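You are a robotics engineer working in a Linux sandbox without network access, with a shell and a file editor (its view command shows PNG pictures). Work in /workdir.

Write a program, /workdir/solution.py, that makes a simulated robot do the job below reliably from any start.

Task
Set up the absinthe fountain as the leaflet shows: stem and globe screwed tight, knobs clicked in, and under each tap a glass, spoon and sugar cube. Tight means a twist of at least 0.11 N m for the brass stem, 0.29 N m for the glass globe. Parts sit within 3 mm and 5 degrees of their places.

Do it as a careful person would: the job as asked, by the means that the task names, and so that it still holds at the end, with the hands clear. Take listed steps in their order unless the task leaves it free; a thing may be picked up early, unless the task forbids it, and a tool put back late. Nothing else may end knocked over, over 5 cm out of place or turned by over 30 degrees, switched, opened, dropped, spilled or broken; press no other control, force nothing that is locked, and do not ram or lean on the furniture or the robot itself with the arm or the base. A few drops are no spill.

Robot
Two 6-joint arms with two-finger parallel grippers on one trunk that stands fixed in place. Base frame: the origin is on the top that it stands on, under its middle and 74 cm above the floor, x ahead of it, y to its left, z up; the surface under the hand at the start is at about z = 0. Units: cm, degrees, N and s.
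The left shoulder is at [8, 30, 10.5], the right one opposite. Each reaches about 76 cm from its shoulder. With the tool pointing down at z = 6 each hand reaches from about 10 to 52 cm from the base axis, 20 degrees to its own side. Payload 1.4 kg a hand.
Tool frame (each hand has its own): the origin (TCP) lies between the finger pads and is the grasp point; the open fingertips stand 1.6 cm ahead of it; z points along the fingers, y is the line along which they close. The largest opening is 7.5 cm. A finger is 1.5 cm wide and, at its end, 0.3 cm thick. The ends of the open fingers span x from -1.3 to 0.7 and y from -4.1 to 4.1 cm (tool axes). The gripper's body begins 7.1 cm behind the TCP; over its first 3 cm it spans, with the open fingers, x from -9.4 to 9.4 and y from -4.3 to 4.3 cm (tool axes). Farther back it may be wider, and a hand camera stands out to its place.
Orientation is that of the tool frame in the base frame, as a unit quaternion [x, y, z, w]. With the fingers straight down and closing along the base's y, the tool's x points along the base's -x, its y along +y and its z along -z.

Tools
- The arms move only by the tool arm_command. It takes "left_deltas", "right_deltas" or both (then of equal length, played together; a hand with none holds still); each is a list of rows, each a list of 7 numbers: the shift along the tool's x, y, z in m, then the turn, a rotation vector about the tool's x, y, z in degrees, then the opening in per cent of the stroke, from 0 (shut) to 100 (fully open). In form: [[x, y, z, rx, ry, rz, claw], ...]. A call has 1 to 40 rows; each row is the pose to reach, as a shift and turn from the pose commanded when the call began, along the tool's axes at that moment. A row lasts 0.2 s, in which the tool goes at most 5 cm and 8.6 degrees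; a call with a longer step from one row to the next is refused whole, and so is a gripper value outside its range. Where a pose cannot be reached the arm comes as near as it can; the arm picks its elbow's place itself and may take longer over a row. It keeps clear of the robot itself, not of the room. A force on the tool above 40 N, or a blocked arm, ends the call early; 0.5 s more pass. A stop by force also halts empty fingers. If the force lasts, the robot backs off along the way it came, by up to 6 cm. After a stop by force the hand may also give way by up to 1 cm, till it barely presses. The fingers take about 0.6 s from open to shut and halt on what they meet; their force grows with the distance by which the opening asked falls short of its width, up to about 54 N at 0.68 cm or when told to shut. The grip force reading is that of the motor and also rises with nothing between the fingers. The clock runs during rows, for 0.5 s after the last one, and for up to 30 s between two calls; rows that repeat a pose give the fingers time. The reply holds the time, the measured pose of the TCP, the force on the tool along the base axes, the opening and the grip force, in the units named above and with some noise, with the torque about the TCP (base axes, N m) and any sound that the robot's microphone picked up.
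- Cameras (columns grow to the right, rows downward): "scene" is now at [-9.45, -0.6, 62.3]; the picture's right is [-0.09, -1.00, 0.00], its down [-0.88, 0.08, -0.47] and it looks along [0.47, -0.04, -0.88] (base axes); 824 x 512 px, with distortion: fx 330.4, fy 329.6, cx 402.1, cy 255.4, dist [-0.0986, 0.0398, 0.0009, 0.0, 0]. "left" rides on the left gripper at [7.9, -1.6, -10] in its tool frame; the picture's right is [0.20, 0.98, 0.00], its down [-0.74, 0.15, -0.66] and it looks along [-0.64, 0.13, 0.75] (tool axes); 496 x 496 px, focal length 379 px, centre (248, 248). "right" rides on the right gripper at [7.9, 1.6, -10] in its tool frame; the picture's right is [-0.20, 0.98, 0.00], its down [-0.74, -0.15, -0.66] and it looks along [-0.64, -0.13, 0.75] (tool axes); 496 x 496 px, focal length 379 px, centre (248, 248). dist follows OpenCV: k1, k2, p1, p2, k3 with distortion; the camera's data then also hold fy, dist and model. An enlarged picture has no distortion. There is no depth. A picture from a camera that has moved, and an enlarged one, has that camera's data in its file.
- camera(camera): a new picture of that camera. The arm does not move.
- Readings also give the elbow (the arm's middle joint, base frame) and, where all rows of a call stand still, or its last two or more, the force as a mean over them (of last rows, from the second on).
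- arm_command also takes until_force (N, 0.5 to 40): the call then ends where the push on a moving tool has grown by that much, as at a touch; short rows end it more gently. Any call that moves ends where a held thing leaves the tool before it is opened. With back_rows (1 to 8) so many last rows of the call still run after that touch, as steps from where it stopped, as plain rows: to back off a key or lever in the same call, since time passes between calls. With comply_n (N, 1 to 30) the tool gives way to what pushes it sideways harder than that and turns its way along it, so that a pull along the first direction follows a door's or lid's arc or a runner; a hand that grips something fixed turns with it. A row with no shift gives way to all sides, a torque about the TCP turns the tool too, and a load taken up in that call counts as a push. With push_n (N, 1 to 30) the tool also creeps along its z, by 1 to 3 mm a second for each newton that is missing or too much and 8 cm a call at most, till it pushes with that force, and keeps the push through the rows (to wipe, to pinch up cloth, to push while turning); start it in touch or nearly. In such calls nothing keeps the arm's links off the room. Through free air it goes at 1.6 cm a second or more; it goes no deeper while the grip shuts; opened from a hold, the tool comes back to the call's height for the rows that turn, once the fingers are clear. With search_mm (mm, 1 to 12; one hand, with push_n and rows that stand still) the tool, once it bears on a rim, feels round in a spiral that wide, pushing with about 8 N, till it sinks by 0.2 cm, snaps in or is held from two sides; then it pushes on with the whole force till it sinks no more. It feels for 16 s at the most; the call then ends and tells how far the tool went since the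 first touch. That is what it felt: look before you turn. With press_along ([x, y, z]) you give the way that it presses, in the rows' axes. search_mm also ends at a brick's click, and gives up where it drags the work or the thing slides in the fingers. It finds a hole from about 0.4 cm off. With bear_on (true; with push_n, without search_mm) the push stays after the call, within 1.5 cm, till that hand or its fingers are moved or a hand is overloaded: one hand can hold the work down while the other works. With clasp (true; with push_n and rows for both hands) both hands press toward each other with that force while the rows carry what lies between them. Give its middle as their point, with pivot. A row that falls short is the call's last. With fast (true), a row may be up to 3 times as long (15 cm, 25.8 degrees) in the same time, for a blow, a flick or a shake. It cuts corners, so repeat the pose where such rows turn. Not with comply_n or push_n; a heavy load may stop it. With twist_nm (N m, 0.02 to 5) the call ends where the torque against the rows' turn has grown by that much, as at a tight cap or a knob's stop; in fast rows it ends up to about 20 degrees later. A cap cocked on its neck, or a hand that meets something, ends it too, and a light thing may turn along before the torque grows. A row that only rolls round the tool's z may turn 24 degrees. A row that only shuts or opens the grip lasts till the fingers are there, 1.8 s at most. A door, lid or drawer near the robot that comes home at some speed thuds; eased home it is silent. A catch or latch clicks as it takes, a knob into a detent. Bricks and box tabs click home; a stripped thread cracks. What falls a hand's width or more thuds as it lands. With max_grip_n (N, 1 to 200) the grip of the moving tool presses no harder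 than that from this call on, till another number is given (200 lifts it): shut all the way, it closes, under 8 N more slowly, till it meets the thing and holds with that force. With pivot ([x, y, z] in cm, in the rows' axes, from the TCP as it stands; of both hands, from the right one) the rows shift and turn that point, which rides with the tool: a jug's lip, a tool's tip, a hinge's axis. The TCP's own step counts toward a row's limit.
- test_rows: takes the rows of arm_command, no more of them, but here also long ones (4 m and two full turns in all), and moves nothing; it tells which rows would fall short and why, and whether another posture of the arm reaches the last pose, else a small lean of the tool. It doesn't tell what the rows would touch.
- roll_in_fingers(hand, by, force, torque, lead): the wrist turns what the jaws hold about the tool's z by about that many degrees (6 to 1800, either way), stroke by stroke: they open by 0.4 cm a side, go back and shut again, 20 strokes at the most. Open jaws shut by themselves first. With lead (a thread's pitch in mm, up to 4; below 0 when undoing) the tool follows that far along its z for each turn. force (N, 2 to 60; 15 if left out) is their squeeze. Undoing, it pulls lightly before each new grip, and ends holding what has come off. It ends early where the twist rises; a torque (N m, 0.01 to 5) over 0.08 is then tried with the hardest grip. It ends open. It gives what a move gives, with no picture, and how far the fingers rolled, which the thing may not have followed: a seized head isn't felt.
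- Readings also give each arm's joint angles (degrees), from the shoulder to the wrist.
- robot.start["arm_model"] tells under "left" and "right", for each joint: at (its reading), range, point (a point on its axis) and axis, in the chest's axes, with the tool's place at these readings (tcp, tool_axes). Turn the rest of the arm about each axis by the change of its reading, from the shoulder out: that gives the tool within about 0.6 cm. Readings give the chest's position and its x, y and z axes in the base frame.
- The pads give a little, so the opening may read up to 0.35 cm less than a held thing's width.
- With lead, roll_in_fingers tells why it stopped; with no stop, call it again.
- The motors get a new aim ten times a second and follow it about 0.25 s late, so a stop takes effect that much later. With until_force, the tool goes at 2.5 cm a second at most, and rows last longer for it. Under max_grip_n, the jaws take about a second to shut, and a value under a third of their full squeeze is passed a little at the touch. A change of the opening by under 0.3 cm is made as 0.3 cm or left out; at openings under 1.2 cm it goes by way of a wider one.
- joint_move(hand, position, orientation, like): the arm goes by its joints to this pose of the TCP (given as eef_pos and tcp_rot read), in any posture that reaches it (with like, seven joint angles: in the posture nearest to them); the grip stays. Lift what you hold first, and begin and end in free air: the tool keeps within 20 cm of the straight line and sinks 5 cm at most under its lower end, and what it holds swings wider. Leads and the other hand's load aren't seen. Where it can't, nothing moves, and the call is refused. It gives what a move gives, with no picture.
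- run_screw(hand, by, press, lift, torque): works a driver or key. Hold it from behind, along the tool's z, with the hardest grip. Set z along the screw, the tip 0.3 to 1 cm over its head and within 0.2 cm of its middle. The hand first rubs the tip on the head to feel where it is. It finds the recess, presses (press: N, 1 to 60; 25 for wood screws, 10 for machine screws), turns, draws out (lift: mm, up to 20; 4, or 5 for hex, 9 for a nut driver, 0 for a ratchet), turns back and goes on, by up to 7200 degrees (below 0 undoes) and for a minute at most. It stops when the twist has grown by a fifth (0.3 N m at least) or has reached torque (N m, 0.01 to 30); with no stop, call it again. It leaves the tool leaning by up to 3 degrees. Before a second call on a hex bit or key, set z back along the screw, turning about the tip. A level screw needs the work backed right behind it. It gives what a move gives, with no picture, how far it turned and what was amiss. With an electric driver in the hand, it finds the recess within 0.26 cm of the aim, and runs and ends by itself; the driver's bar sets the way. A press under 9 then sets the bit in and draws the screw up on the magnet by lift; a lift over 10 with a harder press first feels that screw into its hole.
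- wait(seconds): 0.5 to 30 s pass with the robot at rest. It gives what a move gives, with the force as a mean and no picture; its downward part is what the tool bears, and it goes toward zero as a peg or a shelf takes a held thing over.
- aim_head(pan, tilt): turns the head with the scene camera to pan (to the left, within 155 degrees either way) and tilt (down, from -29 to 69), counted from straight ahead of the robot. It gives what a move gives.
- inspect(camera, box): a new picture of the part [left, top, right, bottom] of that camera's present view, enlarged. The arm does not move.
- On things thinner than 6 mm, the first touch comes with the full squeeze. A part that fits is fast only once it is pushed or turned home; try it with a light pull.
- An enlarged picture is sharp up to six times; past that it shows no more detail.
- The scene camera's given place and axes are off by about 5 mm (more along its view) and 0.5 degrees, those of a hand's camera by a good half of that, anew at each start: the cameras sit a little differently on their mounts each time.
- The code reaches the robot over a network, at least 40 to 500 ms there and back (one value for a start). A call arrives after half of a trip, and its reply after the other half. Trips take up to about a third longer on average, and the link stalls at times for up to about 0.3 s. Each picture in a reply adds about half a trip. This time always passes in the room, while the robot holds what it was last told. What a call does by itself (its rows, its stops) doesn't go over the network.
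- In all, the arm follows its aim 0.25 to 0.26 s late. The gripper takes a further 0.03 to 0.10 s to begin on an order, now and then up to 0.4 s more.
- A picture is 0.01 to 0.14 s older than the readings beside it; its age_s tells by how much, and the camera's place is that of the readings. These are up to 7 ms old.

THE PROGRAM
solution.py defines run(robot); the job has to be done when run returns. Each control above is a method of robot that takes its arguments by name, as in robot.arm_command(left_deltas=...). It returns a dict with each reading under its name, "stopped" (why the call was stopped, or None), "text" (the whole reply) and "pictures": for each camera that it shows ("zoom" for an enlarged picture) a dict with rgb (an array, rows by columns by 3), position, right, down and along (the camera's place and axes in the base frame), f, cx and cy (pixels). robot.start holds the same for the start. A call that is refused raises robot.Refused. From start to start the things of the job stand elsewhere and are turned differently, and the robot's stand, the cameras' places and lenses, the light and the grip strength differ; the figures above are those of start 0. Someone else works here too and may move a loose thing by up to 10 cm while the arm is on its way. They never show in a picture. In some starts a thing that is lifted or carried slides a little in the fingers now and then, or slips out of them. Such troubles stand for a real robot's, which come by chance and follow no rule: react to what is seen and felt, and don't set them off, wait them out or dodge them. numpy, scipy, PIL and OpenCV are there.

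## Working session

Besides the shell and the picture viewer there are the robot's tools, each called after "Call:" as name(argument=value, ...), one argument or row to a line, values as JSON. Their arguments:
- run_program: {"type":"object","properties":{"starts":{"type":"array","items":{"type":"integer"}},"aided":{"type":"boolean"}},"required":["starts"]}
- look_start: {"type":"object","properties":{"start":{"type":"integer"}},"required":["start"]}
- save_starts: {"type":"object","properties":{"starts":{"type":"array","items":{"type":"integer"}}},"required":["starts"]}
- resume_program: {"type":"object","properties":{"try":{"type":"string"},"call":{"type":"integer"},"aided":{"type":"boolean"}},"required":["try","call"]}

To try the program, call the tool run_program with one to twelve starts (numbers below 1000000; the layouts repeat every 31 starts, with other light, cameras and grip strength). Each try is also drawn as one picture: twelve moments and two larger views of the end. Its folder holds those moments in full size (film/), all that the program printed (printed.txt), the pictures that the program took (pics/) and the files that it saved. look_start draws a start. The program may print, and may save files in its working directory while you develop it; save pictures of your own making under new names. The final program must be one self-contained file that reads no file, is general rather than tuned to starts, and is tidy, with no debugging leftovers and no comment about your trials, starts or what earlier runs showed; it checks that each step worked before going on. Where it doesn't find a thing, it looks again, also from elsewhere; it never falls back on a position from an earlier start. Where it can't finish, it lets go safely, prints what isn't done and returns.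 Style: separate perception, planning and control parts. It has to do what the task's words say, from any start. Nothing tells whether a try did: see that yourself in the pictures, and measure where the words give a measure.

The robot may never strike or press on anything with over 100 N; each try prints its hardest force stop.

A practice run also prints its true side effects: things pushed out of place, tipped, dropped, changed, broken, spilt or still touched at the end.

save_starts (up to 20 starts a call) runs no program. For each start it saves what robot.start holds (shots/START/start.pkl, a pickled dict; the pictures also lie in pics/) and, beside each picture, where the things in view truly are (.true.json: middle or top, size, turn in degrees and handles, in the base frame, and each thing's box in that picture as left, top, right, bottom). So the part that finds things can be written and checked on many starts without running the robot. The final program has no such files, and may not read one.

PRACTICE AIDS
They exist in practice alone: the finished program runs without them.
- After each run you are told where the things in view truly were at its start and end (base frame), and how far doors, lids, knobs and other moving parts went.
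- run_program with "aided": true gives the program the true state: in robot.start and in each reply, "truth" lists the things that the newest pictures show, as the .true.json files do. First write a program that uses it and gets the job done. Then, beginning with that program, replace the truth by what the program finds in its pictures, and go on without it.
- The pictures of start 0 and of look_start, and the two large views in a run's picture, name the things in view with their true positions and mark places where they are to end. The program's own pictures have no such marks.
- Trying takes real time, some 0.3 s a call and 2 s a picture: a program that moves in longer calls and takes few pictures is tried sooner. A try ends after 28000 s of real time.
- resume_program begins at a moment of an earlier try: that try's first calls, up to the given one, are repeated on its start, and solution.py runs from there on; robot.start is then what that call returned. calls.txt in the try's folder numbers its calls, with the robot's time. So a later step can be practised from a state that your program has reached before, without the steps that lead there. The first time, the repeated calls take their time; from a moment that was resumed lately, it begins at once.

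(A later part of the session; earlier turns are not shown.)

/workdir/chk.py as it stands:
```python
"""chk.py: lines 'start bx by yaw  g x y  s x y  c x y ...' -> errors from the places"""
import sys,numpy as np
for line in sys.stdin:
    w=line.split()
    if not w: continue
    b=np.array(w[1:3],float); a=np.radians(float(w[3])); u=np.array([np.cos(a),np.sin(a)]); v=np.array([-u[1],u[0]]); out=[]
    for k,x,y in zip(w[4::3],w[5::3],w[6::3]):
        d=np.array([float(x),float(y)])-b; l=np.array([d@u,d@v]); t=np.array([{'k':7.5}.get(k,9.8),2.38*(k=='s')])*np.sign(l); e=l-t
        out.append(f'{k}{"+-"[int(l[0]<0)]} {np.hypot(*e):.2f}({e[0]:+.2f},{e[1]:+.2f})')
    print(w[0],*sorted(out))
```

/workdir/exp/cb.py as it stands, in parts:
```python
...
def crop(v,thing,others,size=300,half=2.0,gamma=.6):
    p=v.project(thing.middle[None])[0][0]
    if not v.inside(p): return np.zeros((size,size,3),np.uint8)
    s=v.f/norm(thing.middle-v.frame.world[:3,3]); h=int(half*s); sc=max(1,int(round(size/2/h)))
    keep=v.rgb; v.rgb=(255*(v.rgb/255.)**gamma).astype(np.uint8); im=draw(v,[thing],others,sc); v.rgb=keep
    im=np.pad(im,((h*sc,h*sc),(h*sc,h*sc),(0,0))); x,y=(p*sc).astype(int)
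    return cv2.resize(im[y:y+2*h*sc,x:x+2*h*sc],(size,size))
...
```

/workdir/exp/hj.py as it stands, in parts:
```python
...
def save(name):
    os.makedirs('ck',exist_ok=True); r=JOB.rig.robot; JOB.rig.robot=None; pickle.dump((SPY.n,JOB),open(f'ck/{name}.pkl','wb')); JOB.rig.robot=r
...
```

View /tmp/ends.png

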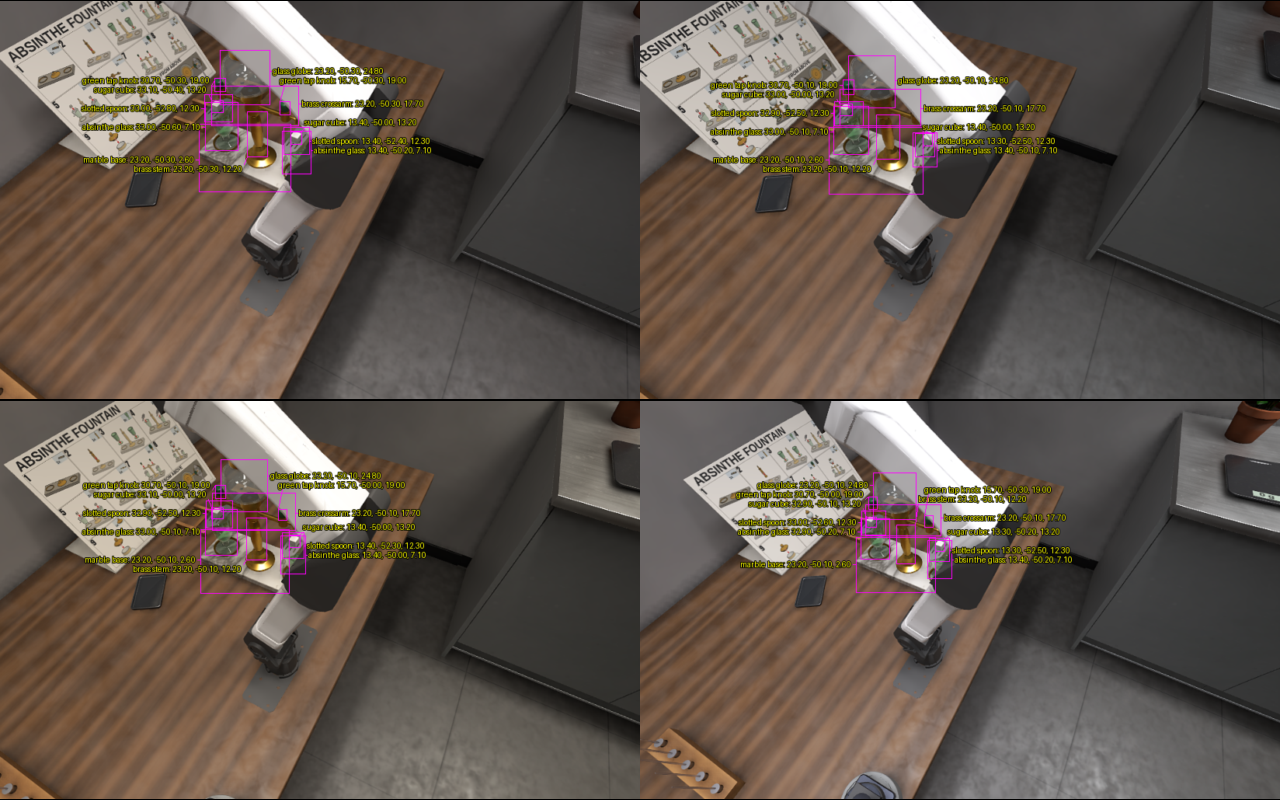

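Call:
run_program(
  starts=[181,182,183,184,185,186,187,188,189,190],
)

```text
start 181: the program ran to its end; ended at 1701 s after 794 calls; force stops 0; side effects: none; picture: runs/077_start181/film.png
truly, at the start (base frame, cm): marble base middle [16.3, 1.3, 2.6], turned -105.0 degrees; brass crossarm middle [43.8, -49.2, 1.5], turned 37.0 degrees; brass lid middle [40.3, 27.0, 1.9], turned -112.0 degrees; absinthe glass middle [15.3, 23.1, 5.0], turned -24.0 degrees; slotted spoon middle [36.8, -19.2, 1.7], turned 5.0 degrees; sugar cube middle [42.0, -1.3, 1.2], turned -108.0 degrees; absinthe glass middle [27.4, 25.1, 5.0], turned 100.0 degrees; slotted spoon middle [42.6, -18.7, 1.7], turned 5.0 degrees; sugar cube middle [41.0, -5.6, 1.2], turned -98.0 degrees; brass stem middle [29.3, -35.5, 1.5], turned 80.0 degrees; green tap knob middle [18.9, -17.4, 0.9], turned -79.0 degrees; green tap knob middle [13.6, -22.5, 0.9], turned -167.0 degrees; glass globe middle [37.4, 12.9, 5.6], turned 107.0 degrees; small wooden block middle [40.5, -31.5, 1.0], turned 0.0 degrees; spoon rest middle [39.6, -17.6, 0.8], turned -85.0 degrees; pick block middle [33.5, 51.0, 1.3], turned 0.0 degrees
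truly, at the end (base frame, cm): marble base middle [16.2, 1.1, 2.6], turned -105.0 degrees; brass crossarm middle [16.2, 1.1, 17.7], turned -106.0 degrees; brass lid middle [16.2, 1.1, 31.5], turned -176.0 degrees; absinthe glass middle [13.6, -8.3, 7.1], turned -21.0 degrees; slotted spoon middle [21.3, 9.8, 12.3], turned 74.0 degrees; sugar cube middle [18.8, 10.6, 13.2], turned -105.0 degrees; absinthe glass middle [18.9, 10.5, 7.1], turned 5.0 degrees; slotted spoon middle [16.0, -8.9, 12.3], turned 75.0 degrees; sugar cube middle [13.6, -8.3, 13.2], turned -105.0 degrees; brass stem middle [16.2, 1.1, 12.2], turned -117.0 degrees; green tap knob middle [18.3, 8.3, 19.0], turned -61.0 degrees; green tap knob middle [14.2, -6.1, 19.0], turned -141.0 degrees; glass globe middle [16.2, 1.1, 24.8], turned 83.0 degrees
The fountain is set up.

start 182: the program ran to its end; ended at 2113 s after 882 calls; force stops 0; side effects: none; picture: runs/077_start182/film.png
truly, at the start (base frame, cm): marble base middle [24.2, 0.9, 2.6], turned 165.0 degrees; brass crossarm middle [33.3, -41.4, 1.5], turned -168.0 degrees; brass lid middle [22.9, 28.3, 1.9], turned -168.0 degrees; absinthe glass middle [23.8, 19.1, 5.0], turned 64.0 degrees; slotted spoon middle [43.7, -10.3, 1.7], turned -3.0 degrees; sugar cube middle [46.5, 5.3, 1.2], turned -99.0 degrees; absinthe glass middle [29.1, 40.2, 5.0], turned 45.0 degrees; slotted spoon middle [49.4, -10.6, 1.7], turned -3.0 degrees; sugar cube middle [46.2, 0.9, 1.2], turned -89.0 degrees; brass stem middle [26.7, -18.3, 1.5], turned -81.0 degrees; green tap knob middle [49.7, -21.5, 0.9], turned -12.0 degrees; green tap knob middle [5.9, -11.6, 0.9], turned -86.0 degrees; glass globe middle [44.6, 18.6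, 5.6], turned -113.0 degrees; small wooden block middle [40.5, -26.5, 1.0], turned 0.0 degrees; spoon rest middle [46.6, -9.2, 0.8], turned -93.0 degrees; cocktail pick middle [33.5, 56.0, 6.9], turned 90.0 degrees
truly, at the end (base frame, cm): marble base middle [24.3, 0.7, 2.6], turned 164.0 degrees; brass crossarm middle [24.3, 0.7, 17.7], turned -15.0 degrees; brass lid middle [24.3, 0.6, 31.5], turned 179.0 degrees; absinthe glass middle [33.8, -1.9, 7.1], turned 59.0 degrees; slotted spoon middle [33.0, -4.3, 12.3], turned -16.0 degrees; sugar cube middle [14.7, 3.5, 13.2], turned -105.0 degrees; absinthe glass middle [14.8, 3.4, 7.1], turned -82.0 degrees; slotted spoon middle [14.1, 1.0, 12.3], turned -16.0 degrees; sugar cube middle [33.6, -2.1, 13.2], turned -106.0 degrees; brass stem middle [24.3, 0.7, 12.2], turned -125.0 degrees; green tap knob middle [31.5, -1.3, 19.0], turned -100.0 degrees; green tap knob middle [17.0, 2.7, 19.0], turned -107.0 degrees; glass globe middle [24.3, 0.7, 24.8], turned -126.0 degrees
Setback: the glass is not quite in its place
Setback: the cube is not quite in its place
The fountain is set up.

start 183: the program ran to its end; ended at 2114 s after 896 calls; force stops 0; side effects: none; picture: runs/077_start183/film.png
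truly, at the start (base frame, cm): marble base middle [32.0, -7.6, 2.6], turned -88.0 degrees; brass crossarm middle [28.0, -42.8, 1.5], turned -96.0 degrees; brass lid middle [53.0, 27.3, 1.9], turned -85.0 degrees; absinthe glass middle [29.4, 15.7, 5.0], turned -109.0 degrees; slotted spoon middle [42.8, -18.4, 1.7], turned -3.0 degrees; sugar cube middle [45.5, 2.9, 1.2], turned -115.0 degrees; absinthe glass middle [10.5, 1.0, 5.0], turned -95.0 degrees; slotted spoon middle [48.6, -18.7, 1.7], turned -3.0 degrees; sugar cube middle [44.0, -1.2, 1.2], turned -105.0 degrees; brass stem middle [12.1, -10.2, 1.5], turned 155.0 degrees; green tap knob middle [54.2, -36.9, 0.9], turned -94.0 degrees; green tap knob middle [31.3, -29.2, 0.9], turned -92.0 degrees; glass globe middle [23.0, 36.2, 5.6], turned -68.0 degrees; small wooden block middle [40.5, -31.5, 1.0], turned 0.0 degrees; spoon rest middle [45.8, -17.2, 0.8], turned -93.0 degrees; pick block middle [33.5, 51.0, 1.3], turned 0.0 degrees
truly, at the end (base frame, cm): marble base middle [32.0, -7.6, 2.6], turned -89.0 degrees; brass crossarm middle [32.0, -7.6, 17.7], turned -89.0 degrees; brass lid middle [32.0, -7.7, 31.5], turned -148.0 degrees; absinthe glass middle [31.7, 2.2, 7.1], turned -145.0 degrees; slotted spoon middle [29.7, -17.4, 12.3], turned -89.0 degrees; sugar cube middle [32.2, -17.4, 13.2], turned -179.0 degrees; absinthe glass middle [32.2, -17.3, 7.1], turned -179.0 degrees; slotted spoon middle [29.4, 2.2, 12.3], turned -88.0 degrees; sugar cube middle [31.6, 2.2, 13.2], turned -88.0 degrees; brass stem middle [32.0, -7.6, 12.2], turned 57.0 degrees; green tap knob middle [32.2, -15.1, 19.0], turned -108.0 degrees; green tap knob middle [31.9, -0.1, 19.0], turned -131.0 degrees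; glass globe middle [32.0, -7.6, 24.8], turned -150.0 degrees
Setback: the cube is not quite in its place
Setback: the cube is not quite in its place
The fountain is set up.

start 184: the program ran to its end; ended at 1748 s after 832 calls; force stops 0; side effects: none; picture: runs/077_start184/film.png
truly, at the start (base frame, cm): marble base middle [22.0, -16.5, 2.6], turned 109.0 degrees; brass crossarm middle [34.1, -50.1, 1.5], turned 68.0 degrees; brass lid middle [25.8, 22.9, 1.9], turned -41.0 degrees; absinthe glass middle [11.6, 5.0, 5.0], turned -13.0 degrees; slotted spoon middle [43.1, -18.4, 1.7], turned 0.0 degrees; sugar cube middle [36.3, 10.2, 1.2], turned -105.0 degrees; absinthe glass middle [25.0, 33.1, 5.0], turned -130.0 degrees; slotted spoon middle [48.9, -18.4, 1.7], turned 0.0 degrees; sugar cube middle [35.5, 5.8, 1.2], turned -95.0 degrees; brass stem middle [51.0, -29.1, 1.5], turned -29.0 degrees; green tap knob middle [37.5, 0.3, 0.9], turned 4.0 degrees; green tap knob middle [47.4, -40.4, 0.9], turned -15.0 degrees; glass globe middle [47.8, 20.4, 5.6], turned -91.0 degrees; small wooden block middle [40.5, -31.5, 1.0], turned 0.0 degrees; spoon rest middle [46.0, -17.1, 0.8], turned -90.0 degrees; pick block middle [33.5, 51.0, 1.3], turned 0.0 degrees
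truly, at the end (base frame, cm): marble base middle [22.0, -16.5, 2.6], turned 109.0 degrees; brass crossarm middle [21.9, -16.5, 17.7], turned 109.0 degrees; brass lid middle [21.9, -16.4, 31.5], turned -41.0 degrees; absinthe glass middle [25.1, -25.8, 7.1], turned -79.0 degrees; slotted spoon middle [20.9, -6.4, 12.3], turned 109.0 degrees; sugar cube middle [18.8, -7.3, 13.2], turned -71.0 degrees; absinthe glass middle [18.7, -7.3, 7.1], turned 99.0 degrees; slotted spoon middle [27.5, -24.9, 12.3], turned 109.0 degrees; sugar cube middle [25.1, -25.6, 13.2], turned -161.0 degrees; brass stem middle [22.0, -16.5, 12.2], turned 114.0 degrees; green tap knob middle [24.4, -23.6, 19.0], turned 79.0 degrees; green tap knob middle [19.5, -9.4, 19.0], turned -109.0 degrees; glass globe middle [22.0, -16.5, 24.8], turned -179.0 degrees
The fountain is set up.

start 185: the program ran to its end; ended at 1854 s after 792 calls; force stops 0; side effects: none; picture: runs/077_start185/film.png
truly, at the start (base frame, cm): marble base middle [31.2, -6.2, 2.6], turned -84.0 degrees; brass crossarm middle [46.1, -43.2, 1.5], turned 140.0 degrees; brass lid middle [30.9, 26.3, 1.9], turned -134.0 degrees; absinthe glass middle [13.8, 0.5, 5.0], turned 12.0 degrees; slotted spoon middle [42.6, -16.9, 1.7], turned -4.0 degrees; sugar cube middle [46.6, 4.2, 1.2], turned -91.0 degrees; absinthe glass middle [28.1, 36.5, 5.0], turned -139.0 degrees; slotted spoon middle [48.4, -17.3, 1.7], turned -4.0 degrees; sugar cube middle [47.0, -0.2, 1.2], turned -81.0 degrees; brass stem middle [22.5, -27.8, 1.5], turned 172.0 degrees; green tap knob middle [23.3, -35.8, 0.9], turned -165.0 degrees; green tap knob middle [20.4, -10.8, 0.9], turned -163.0 degrees; glass globe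 middle [15.0, 15.9, 5.6], turned -102.0 degrees; small wooden block middle [40.5, -31.5, 1.0], turned 0.0 degrees; spoon rest middle [45.5, -15.8, 0.8], turned -94.0 degrees; pick block middle [33.5, 51.0, 1.3], turned 0.0 degrees
truly, at the end (base frame, cm): marble base middle [31.1, -6.2, 2.6], turned -84.0 degrees; brass crossarm middle [31.1, -6.3, 17.7], turned -85.0 degrees; brass lid middle [31.2, -6.3, 31.5], turned -149.0 degrees; absinthe glass middle [32.1, -15.9, 7.1], turned -50.0 degrees; slotted spoon middle [29.7, -16.1, 12.3], turned -84.0 degrees; sugar cube middle [30.2, 3.5, 13.2], turned -84.0 degrees; absinthe glass middle [30.2, 3.4, 7.1], turned 118.0 degrees; slotted spoon middle [27.7, 3.2, 12.3], turned -85.0 degrees; sugar cube middle [32.0, -15.9, 13.2], turned -174.0 degrees; brass stem middle [31.1, -6.2, 12.2], turned -155.0 degrees; green tap knob middle [30.5, 1.2, 19.0], turned -149.0 degrees; green tap knob middle [31.8, -13.7, 19.0], turned -144.0 degrees; glass globe middle [31.1, -6.2, 24.8], turned -176.0 degrees
The fountain is set up.

start 186: the program ran to its end; ended at 1597 s after 790 calls; force stops 0; side effects: none; picture: runs/077_start186/film.png
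truly, at the start (base frame, cm): marble base middle [24.1, -12.0, 2.6], turned 123.0 degrees; brass lid middle [44.0, 15.3, 1.9], turned 40.0 degrees; absinthe glass middle [26.5, 36.5, 5.0], turned -99.0 degrees; slotted spoon middle [43.4, -19.4, 1.7], turned -15.0 degrees; sugar cube middle [44.3, 3.2, 1.2], turned -74.0 degrees; absinthe glass middle [35.3, 25.8, 5.0], turned -146.0 degrees; slotted spoon middle [49.1, -20.9, 1.7], turned -15.0 degrees; sugar cube middle [45.8, -0.9, 1.2], turned -64.0 degrees; brass stem middle [54.3, -35.9, 1.5], turned 14.0 degrees; green tap knob middle [34.2, -41.8, 0.9], turned 171.0 degrees; green tap knob middle [42.7, -7.8, 0.9], turned 90.0 degrees; glass globe middle [31.7, 11.8, 5.6], turned -153.0 degrees; small wooden block middle [40.5, -31.5, 1.0], turned 0.0 degrees; spoon rest middle [46.6, -18.9, 0.8], turned -105.0 degrees; pick block middle [33.5, 51.0, 1.3], turned 0.0 degrees; cocktail pick middle [25.5, 51.0, 6.9], turned 90.0 degrees
truly, at the end (base frame, cm): marble base middle [24.1, -12.0, 2.6], turned 123.0 degrees; brass crossarm middle [24.1, -12.0, 17.7], turned -57.0 degrees; brass lid middle [24.2, -11.9, 31.5], turned -1.0 degrees; absinthe glass middle [18.9, -3.8, 7.1], turned -135.0 degrees; slotted spoon middle [27.4, -21.5, 12.3], turned -57.0 degrees; sugar cube middle [29.4, -20.1, 13.2], turned -58.0 degrees; absinthe glass middle [29.5, -20.2, 7.1], turned -133.0 degrees; slotted spoon middle [16.9, -5.0, 12.3], turned -58.0 degrees; sugar cube middle [18.9, -3.8, 13.2], turned -57.0 degrees; brass stem middle [24.1, -12.0, 12.2], turned 138.0 degrees; green tap knob middle [20.0, -5.7, 19.0], turned -139.0 degrees; green tap knob middle [28.1, -18.3, 19.0], turned -121.0 degrees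; glass globe middle [24.1, -12.0, 24.8], turned 146.0 degrees
The fountain is set up.

start 187: the program ran to its end; ended at 1758 s after 790 calls; force stops 0; side effects: none; picture: runs/077_start187/film.png
truly, at the start (base frame, cm): marble base middle [24.0, -1.8, 2.6], turned 86.0 degrees; brass crossarm middle [16.8, -46.3, 1.5], turned 73.0 degrees; brass lid middle [39.5, 26.2, 1.9], turned -124.0 degrees; absinthe glass middle [51.4, 30.7, 5.0], turned -65.0 degrees; slotted spoon middle [40.8, -18.9, 1.7], turned -15.0 degrees; sugar cube middle [37.0, 0.3, 1.2], turned -67.0 degrees; absinthe glass middle [13.7, 19.5, 5.0], turned -170.0 degrees; slotted spoon middle [46.4, -20.4, 1.7], turned -15.0 degrees; sugar cube middle [39.0, -3.6, 1.2], turned -57.0 degrees; brass stem middle [38.4, -41.0, 1.5], turned -150.0 degrees; green tap knob middle [12.4, -9.3, 0.9], turned -140.0 degrees; green tap knob middle [27.9, -34.6, 0.9], turned -75.0 degrees; glass globe middle [46.0, 13.5, 5.6], turned 14.0 degrees; small wooden block middle [40.5, -31.5, 1.0], turned 0.0 degrees; spoon rest middle [43.9, -18.4, 0.8], turned -105.0 degrees; pick block middle [33.5, 51.0, 1.3], turned 0.0 degrees
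truly, at the end (base frame, cm): marble base middle [23.9, -1.9, 2.6], turned 86.0 degrees; brass crossarm middle [23.9, -1.9, 17.7], turned -95.0 degrees; brass lid middle [23.9, -1.9, 31.5], turned -179.0 degrees; absinthe glass middle [24.5, 7.8, 7.1], turned -138.0 degrees; slotted spoon middle [27.0, 7.8, 12.3], turned 86.0 degrees; sugar cube middle [24.5, 8.0, 13.2], turned -93.0 degrees; absinthe glass middle [23.4, -11.7, 7.1], turned 156.0 degrees; slotted spoon middle [25.7, -11.7, 12.3], turned 87.0 degrees; sugar cube middle [23.3, -11.6, 13.2], turned -94.0 degrees; brass stem middle [23.9, -1.9, 12.2], turned -124.0 degrees; green tap knob middle [23.3, -9.4, 19.0], turned -101.0 degrees; green tap knob middle [24.5, 5.6, 19.0], turned -124.0 degrees; glass globe middle [23.9, -1.9, 24.8], turned -53.0 degrees
The fountain is set up.

start 188: the program ran to its end; ended at 1591 s after 782 calls; force stops 0; side effects: none; picture: runs/077_start188/film.png
truly, at the start (base frame, cm): marble base middle [31.5, 11.7, 2.6], turned -94.0 degrees; brass crossarm middle [26.8, -20.5, 1.5], turned -92.0 degrees; brass lid middle [35.5, 32.8, 1.9], turned -38.0 degrees; absinthe glass middle [22.8, 35.2, 5.0], turned 62.0 degrees; slotted spoon middle [43.6, -1.0, 1.7], turned 5.0 degrees; sugar cube middle [47.0, 18.0, 1.2], turned -87.0 degrees; absinthe glass middle [13.4, 50.7, 5.0], turned -136.0 degrees; slotted spoon middle [49.3, -0.5, 1.7], turned 5.0 degrees; sugar cube middle [47.6, 13.7, 1.2], turned -77.0 degrees; brass stem middle [14.5, 1.1, 1.5], turned -97.0 degrees; green tap knob middle [33.9, -31.6, 0.9], turned -76.0 degrees; green tap knob middle [17.5, 14.3, 0.9], turned -77.0 degrees; glass globe middle [48.4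, 46.1, 5.6], turned 120.0 degrees; sugar dish middle [47.3, 15.8, 0.4], turned -82.0 degrees; small wooden block middle [40.5, -11.5, 1.0], turned 0.0 degrees; fountain leaflet middle [64.5, 10.8, 13.3], turned -89.0 degrees
truly, at the end (base frame, cm): marble base middle [31.5, 11.6, 2.6], turned -94.0 degrees; brass crossarm middle [31.5, 11.6, 17.7], turned -93.0 degrees; brass lid middle [31.5, 11.5, 31.5], turned -69.0 degrees; absinthe glass middle [32.1, 21.4, 7.1], turned -1.0 degrees; slotted spoon middle [33.1, 1.7, 12.3], turned 86.0 degrees; sugar cube middle [32.0, 21.4, 13.2], turned -93.0 degrees; absinthe glass middle [30.8, 1.9, 7.1], turned 68.0 degrees; slotted spoon middle [34.4, 21.2, 12.3], turned 86.0 degrees; sugar cube middle [30.8, 1.9, 13.2], turned -94.0 degrees; brass stem middle [31.5, 11.6, 12.2], turned 131.0 degrees; green tap knob middle [31.1, 4.1, 19.0], turned -71.0 degrees; green tap knob middle [32.0, 19.1, 19.0], turned -130.0 degrees; glass globe middle [31.5, 11.6, 24.8], turned 34.0 degrees
Setback: the glass is not where it was
Setback: the cube is not quite in its place
The fountain is set up.

start 189: the program ran to its end; ended at 1736 s after 725 calls; force stops 0; side effects: none; picture: runs/077_start189/film.png
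truly, at the start (base frame, cm): marble base middle [32.7, -6.1, 2.6], turned -89.0 degrees; brass crossarm middle [34.8, -46.6, 1.5], turned 7.0 degrees; brass lid middle [36.7, 31.8, 1.9], turned 31.0 degrees; absinthe glass middle [25.1, 15.1, 5.0], turned 17.0 degrees; slotted spoon middle [42.9, -18.2, 1.7], turned 5.0 degrees; sugar cube middle [44.8, -0.2, 1.2], turned -83.0 degrees; absinthe glass middle [25.8, 34.2, 5.0], turned 7.0 degrees; slotted spoon middle [48.7, -17.7, 1.7], turned 5.0 degrees; sugar cube middle [45.8, -4.5, 1.2], turned -73.0 degrees; brass stem middle [22.6, -20.9, 1.5], turned 87.0 degrees; green tap knob middle [15.5, -10.3, 0.9], turned -121.0 degrees; green tap knob middle [26.3, -35.9, 0.9], turned -55.0 degrees; glass globe middle [45.7, 15.4, 5.6], turned 15.0 degrees; small wooden block middle [40.5, -31.5, 1.0], turned 0.0 degrees; spoon rest middle [45.7, -16.6, 0.8], turned -85.0 degrees; pick block middle [33.5, 51.0, 1.3], turned 0.0 degrees
truly, at the end (base frame, cm): marble base middle [32.7, -6.2, 2.6], turned -89.0 degrees; brass crossarm middle [32.7, -6.2, 17.7], turned 92.0 degrees; brass lid middle [32.7, -6.1, 31.5], turned -30.0 degrees; absinthe glass middle [32.9, -16.0, 7.1], turned -34.0 degrees; slotted spoon middle [35.0, 3.7, 12.3], turned 91.0 degrees; sugar cube middle [33.0, -16.0, 13.2], turned -89.0 degrees; absinthe glass middle [32.6, 3.7, 7.1], turned -122.0 degrees; slotted spoon middle [35.4, -15.9, 12.3], turned 92.0 degrees; sugar cube middle [32.6, 3.6, 13.2], turned -179.0 degrees; brass stem middle [32.7, -6.2, 12.2], turned -143.0 degrees; green tap knob middle [33.0, -13.7, 19.0], turned -135.0 degrees; green tap knob middle [32.5, 1.3, 19.0], turned -138.0 degrees; glass globe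 middle [32.7, -6.2, 24.8], turned -33.0 degrees
Setback: a straight move is out of reach
The fountain is set up.

start 190: the program ran to its end; ended at 1800 s after 831 calls; force stops 0; side effects: none; picture: runs/077_start190/film.png
truly, at the start (base frame, cm): marble base middle [20.1, -7.5, 2.6], turned 108.0 degrees; brass crossarm middle [40.7, -51.2, 1.5], turned 34.0 degrees; brass lid middle [20.8, 29.0, 1.9], turned 180.0 degrees; absinthe glass middle [18.7, 18.3, 5.0], turned 47.0 degrees; slotted spoon middle [44.6, -21.0, 1.7], turned -6.0 degrees; sugar cube middle [37.2, 3.7, 1.2], turned -110.0 degrees; absinthe glass middle [31.8, 17.4, 5.0], turned -47.0 degrees; slotted spoon middle [50.3, -21.7, 1.7], turned -6.0 degrees; sugar cube middle [36.0, -0.6, 1.2], turned -100.0 degrees; brass stem middle [22.8, -33.8, 1.5], turned -27.0 degrees; green tap knob middle [25.9, -26.3, 0.9], turned -82.0 degrees; green tap knob middle [34.5, -10.2, 0.9], turned -144.0 degrees; glass globe middle [47.5, 21.1, 5.6], turned -19.0 degrees; small wooden block middle [40.5, -31.5, 1.0], turned 0.0 degrees; spoon rest middle [47.6, -20.0, 0.8], turned -96.0 degrees; pick block middle [33.5, 51.0, 1.3], turned 0.0 degrees
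truly, at the end (base frame, cm): marble base middle [20.0, -7.5, 2.6], turned 108.0 degrees; brass crossarm middle [20.0, -7.6, 17.7], turned 109.0 degrees; brass lid middle [20.1, -7.5, 31.5], turned -176.0 degrees; absinthe glass middle [23.2, -16.8, 7.1], turned 61.0 degrees; slotted spoon middle [25.4, -16.0, 12.3], turned 109.0 degrees; sugar cube middle [23.1, -16.8, 13.2], turned -161.0 degrees; absinthe glass middle [16.9, 1.8, 7.1], turned -98.0 degrees; slotted spoon middle [19.2, 2.5, 12.3], turned 109.0 degrees; sugar cube middle [16.9, 1.8, 13.2], turned -71.0 degrees; brass stem middle [20.0, -7.5, 12.2], turned -91.0 degrees; green tap knob middle [22.5, -14.6, 19.0], turned -94.0 degrees; green tap knob middle [17.5, -0.5, 19.0], turned -141.0 degrees; glass globe middle [20.0, -7.5, 24.8], turned -110.0 degrees
Setback: the glass is not where it was
Setback: the cube is not quite in its place
The fountain is set up.
```

```bash
cd /workdir && python chk.py <<'EOF'
181 16.2 1.1 -105.3 g 13.6 -8.3 s 21.3 9.8 c 18.8 10.6 g 18.9 10.5 s 16.0 -8.9 c 13.6 -8.3 k 18.3 8.3 k 14.2 -6.1
182 24.3 0.7 164.2 g 33.8 -1.9 s 33.0 -4.3 c 14.7 3.5 g 14.8 3.4 s 14.1 1.0 c 33.6 -2.1 k 31.5 -1.3 k 17.0 2.7
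183 32.0 -7.6 -88.6 g 31.7 2.2 s 29.7 -17.4 c 32.2 -17.4 g 32.2 -17.3 s 29.4 2.2 c 31.6 2.2 k 32.2 -15.1 k 31.9 -0.1
184 22.0 -16.5 109 g 25.1 -25.8 s 20.9 -6.4 c 18.8 -7.3 g 18.7 -7.3 s 27.5 -24.9 c 25.1 -25.6 k 24.4 -23.6 k 19.5 -9.4
185 31.1 -6.2 -84 g 32.1 -15.9 s 29.7 -16.1 c 30.2 3.5 g 30.2 3.4 s 27.7 3.2 c 32.0 -15.9 k 30.5 1.2 k 31.8 -13.7
186 24.1 -12.0 123 g 18.9 -3.8 s 27.4 -21.5 c 29.4 -20.1 g 29.5 -20.2 s 16.9 -5.0 c 18.9 -3.8 k 20.0 -5.7 k 28.1 -18.3
187 23.9 -1.9 86 g 24.5 7.8 s 27.0 7.8 c 24.5 8.0 g 23.4 -11.7 s 25.7 -11.7 c 23.3 -11.6 k 23.3 -9.4 k 24.5 5.6
188 31.5 11.6 -94 g 32.1 21.4 s 33.1 1.7 c 32.0 21.4 g 30.8 1.9 s 34.4 21.2 c 30.8 1.9 k 31.1 4.1 k 32.0 19.1
189 32.7 -6.2 -89 g 32.9 -16.0 s 35.0 3.7 c 33.0 -16.0 g 32.6 3.7 s 35.4 -15.9 c 32.6 3.6 k 33.0 -13.7 k 32.5 1.3
190 20.0 -7.5 108 g 23.2 -16.8 s 25.4 -16.0 c 23.1 -16.8 g 16.9 1.8 s 19.2 2.5 c 16.9 1.8 k 22.5 -14.6 k 17.5 -0.5
EOF
python - <<'EOF'
from PIL import Image
for name,ss in (('a',(181,182,183,184,185,186)),('b',(187,188,189,190))):
    ims=[Image.open(f'runs/077_start{s}/film.png').crop((0,600,640,1000)) for s in ss]
    out=Image.new('RGB',(1280,400*len(ss)//2))
    for i,im in enumerate(ims): out.paste(im,(640*(i%2),400*(i//2)))
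    out.save(f'/tmp/ends_{name}.png')
EOF
ls runs/077_start181 runs/077_start181/film; head -5 runs/077_start181/calls.txt | cut -c1-250; cmp solution.py data/final_077.py && echo same
```

```text
181 c+ 0.05(-0.05,-0.03) c- 0.05(-0.05,+0.00) g+ 0.05(-0.05,-0.03) g- 0.13(+0.02,+0.12) k+ 0.04(-0.03,-0.03) k- 0.13(+0.00,+0.13) s+ 0.12(-0.10,+0.07) s- 0.25(+0.06,+0.24)
182 c+ 0.22(+0.20,-0.08) c- 0.18(+0.09,+0.16) g+ 0.08(+0.08,-0.01) g- 0.10(-0.05,-0.08) k+ 0.09(+0.07,+0.06) k- 0.05(+0.03,-0.04) s+ 0.15(+0.10,+0.11) s- 0.09(+0.07,+0.06)
183 c+ 0.04(+0.00,-0.04) c- 0.16(-0.01,-0.16) g+ 0.10(-0.10,-0.04) g- 0.06(-0.00,-0.06) k+ 0.02(+0.00,+0.02) k- 0.08(-0.00,+0.08) s+ 0.17(-0.06,-0.16) s- 0.06(-0.06,+0.02)
184 c+ 0.07(-0.06,+0.03) c- 0.19(+0.19,+0.03) g+ 0.13(-0.03,+0.12) g- 0.10(-0.00,+0.10) k+ 0.06(+0.03,+0.05) k- 0.04(+0.01,+0.04) s+ 0.17(+0.11,+0.13) s- 0.11(+0.07,-0.09)
185 c+ 0.13(-0.06,-0.12) c- 0.13(+0.06,+0.12) g+ 0.05(-0.05,-0.02) g- 0.19(+0.16,+0.11) k+ 0.09(+0.03,-0.09) k- 0.19(+0.08,+0.18) s+ 0.11(-0.10,-0.05) s- 0.10(+0.10,-0.02)
186 c+ 0.14(-0.09,-0.10) c- 0.12(+0.12,-0.03) g+ 0.14(-0.09,-0.10) g- 0.07(-0.02,-0.06) k+ 0.02(+0.02,+0.01) k- 0.09(+0.04,+0.08) s+ 0.15(-0.01,-0.15) s- 0.04(+0.04,+0.03)
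187 c+ 0.15(+0.12,+0.09) c- 0.11(+0.08,-0.08) g+ 0.11(-0.08,+0.08) g- 0.19(-0.01,-0.18) k+ 0.08(+0.02,-0.08) k- 0.08(-0.02,+0.08) s+ 0.10(+0.09,-0.04) s- 0.18(+0.15,-0.10)
188 c+ 0.08(-0.07,-0.02) c- 0.19(-0.01,-0.18) g+ 0.08(-0.07,-0.02) g- 0.09(-0.02,-0.09) k+ 0.12(+0.01,+0.12) k- 0.03(-0.02,-0.02) s+ 0.10(-0.04,-0.09) s- 0.16(+0.02,-0.16)
189 c+ 0.13(+0.00,+0.13) c- 0.07(-0.00,+0.07) g+ 0.03(+0.00,+0.03) g- 0.12(-0.10,+0.07) k+ 0.17(+0.00,+0.17) k- 0.07(-0.00,-0.07) s+ 0.16(-0.05,+0.15) s- 0.11(-0.06,+0.09)
190 c+ 0.07(+0.00,+0.07) c- 0.07(-0.00,-0.07) g+ 0.07(+0.00,+0.07) g- 0.17(-0.03,-0.17) k+ 0.23(-0.07,+0.21) k- 0.19(-0.03,-0.18) s+ 0.07(-0.04,+0.05) s- 0.14(+0.05,-0.13)
runs/077_start181:
calls.txt
film
film.png
pics
printed.txt
solution.py

runs/077_start181/film:
00_0s.png
01_56s.png
02_122s.png
03_186s.png
04_298s.png
05_473s.png
06_625s.png
07_811s.png
08_957s.png
09_1124s.png
10_1398s.png
11_1701s.png
1 3.5 s arm_command
2 7.0 s arm_command
3 10.5 s arm_command
4 14.0 s arm_command
5 15.3 s aim_head
same
```

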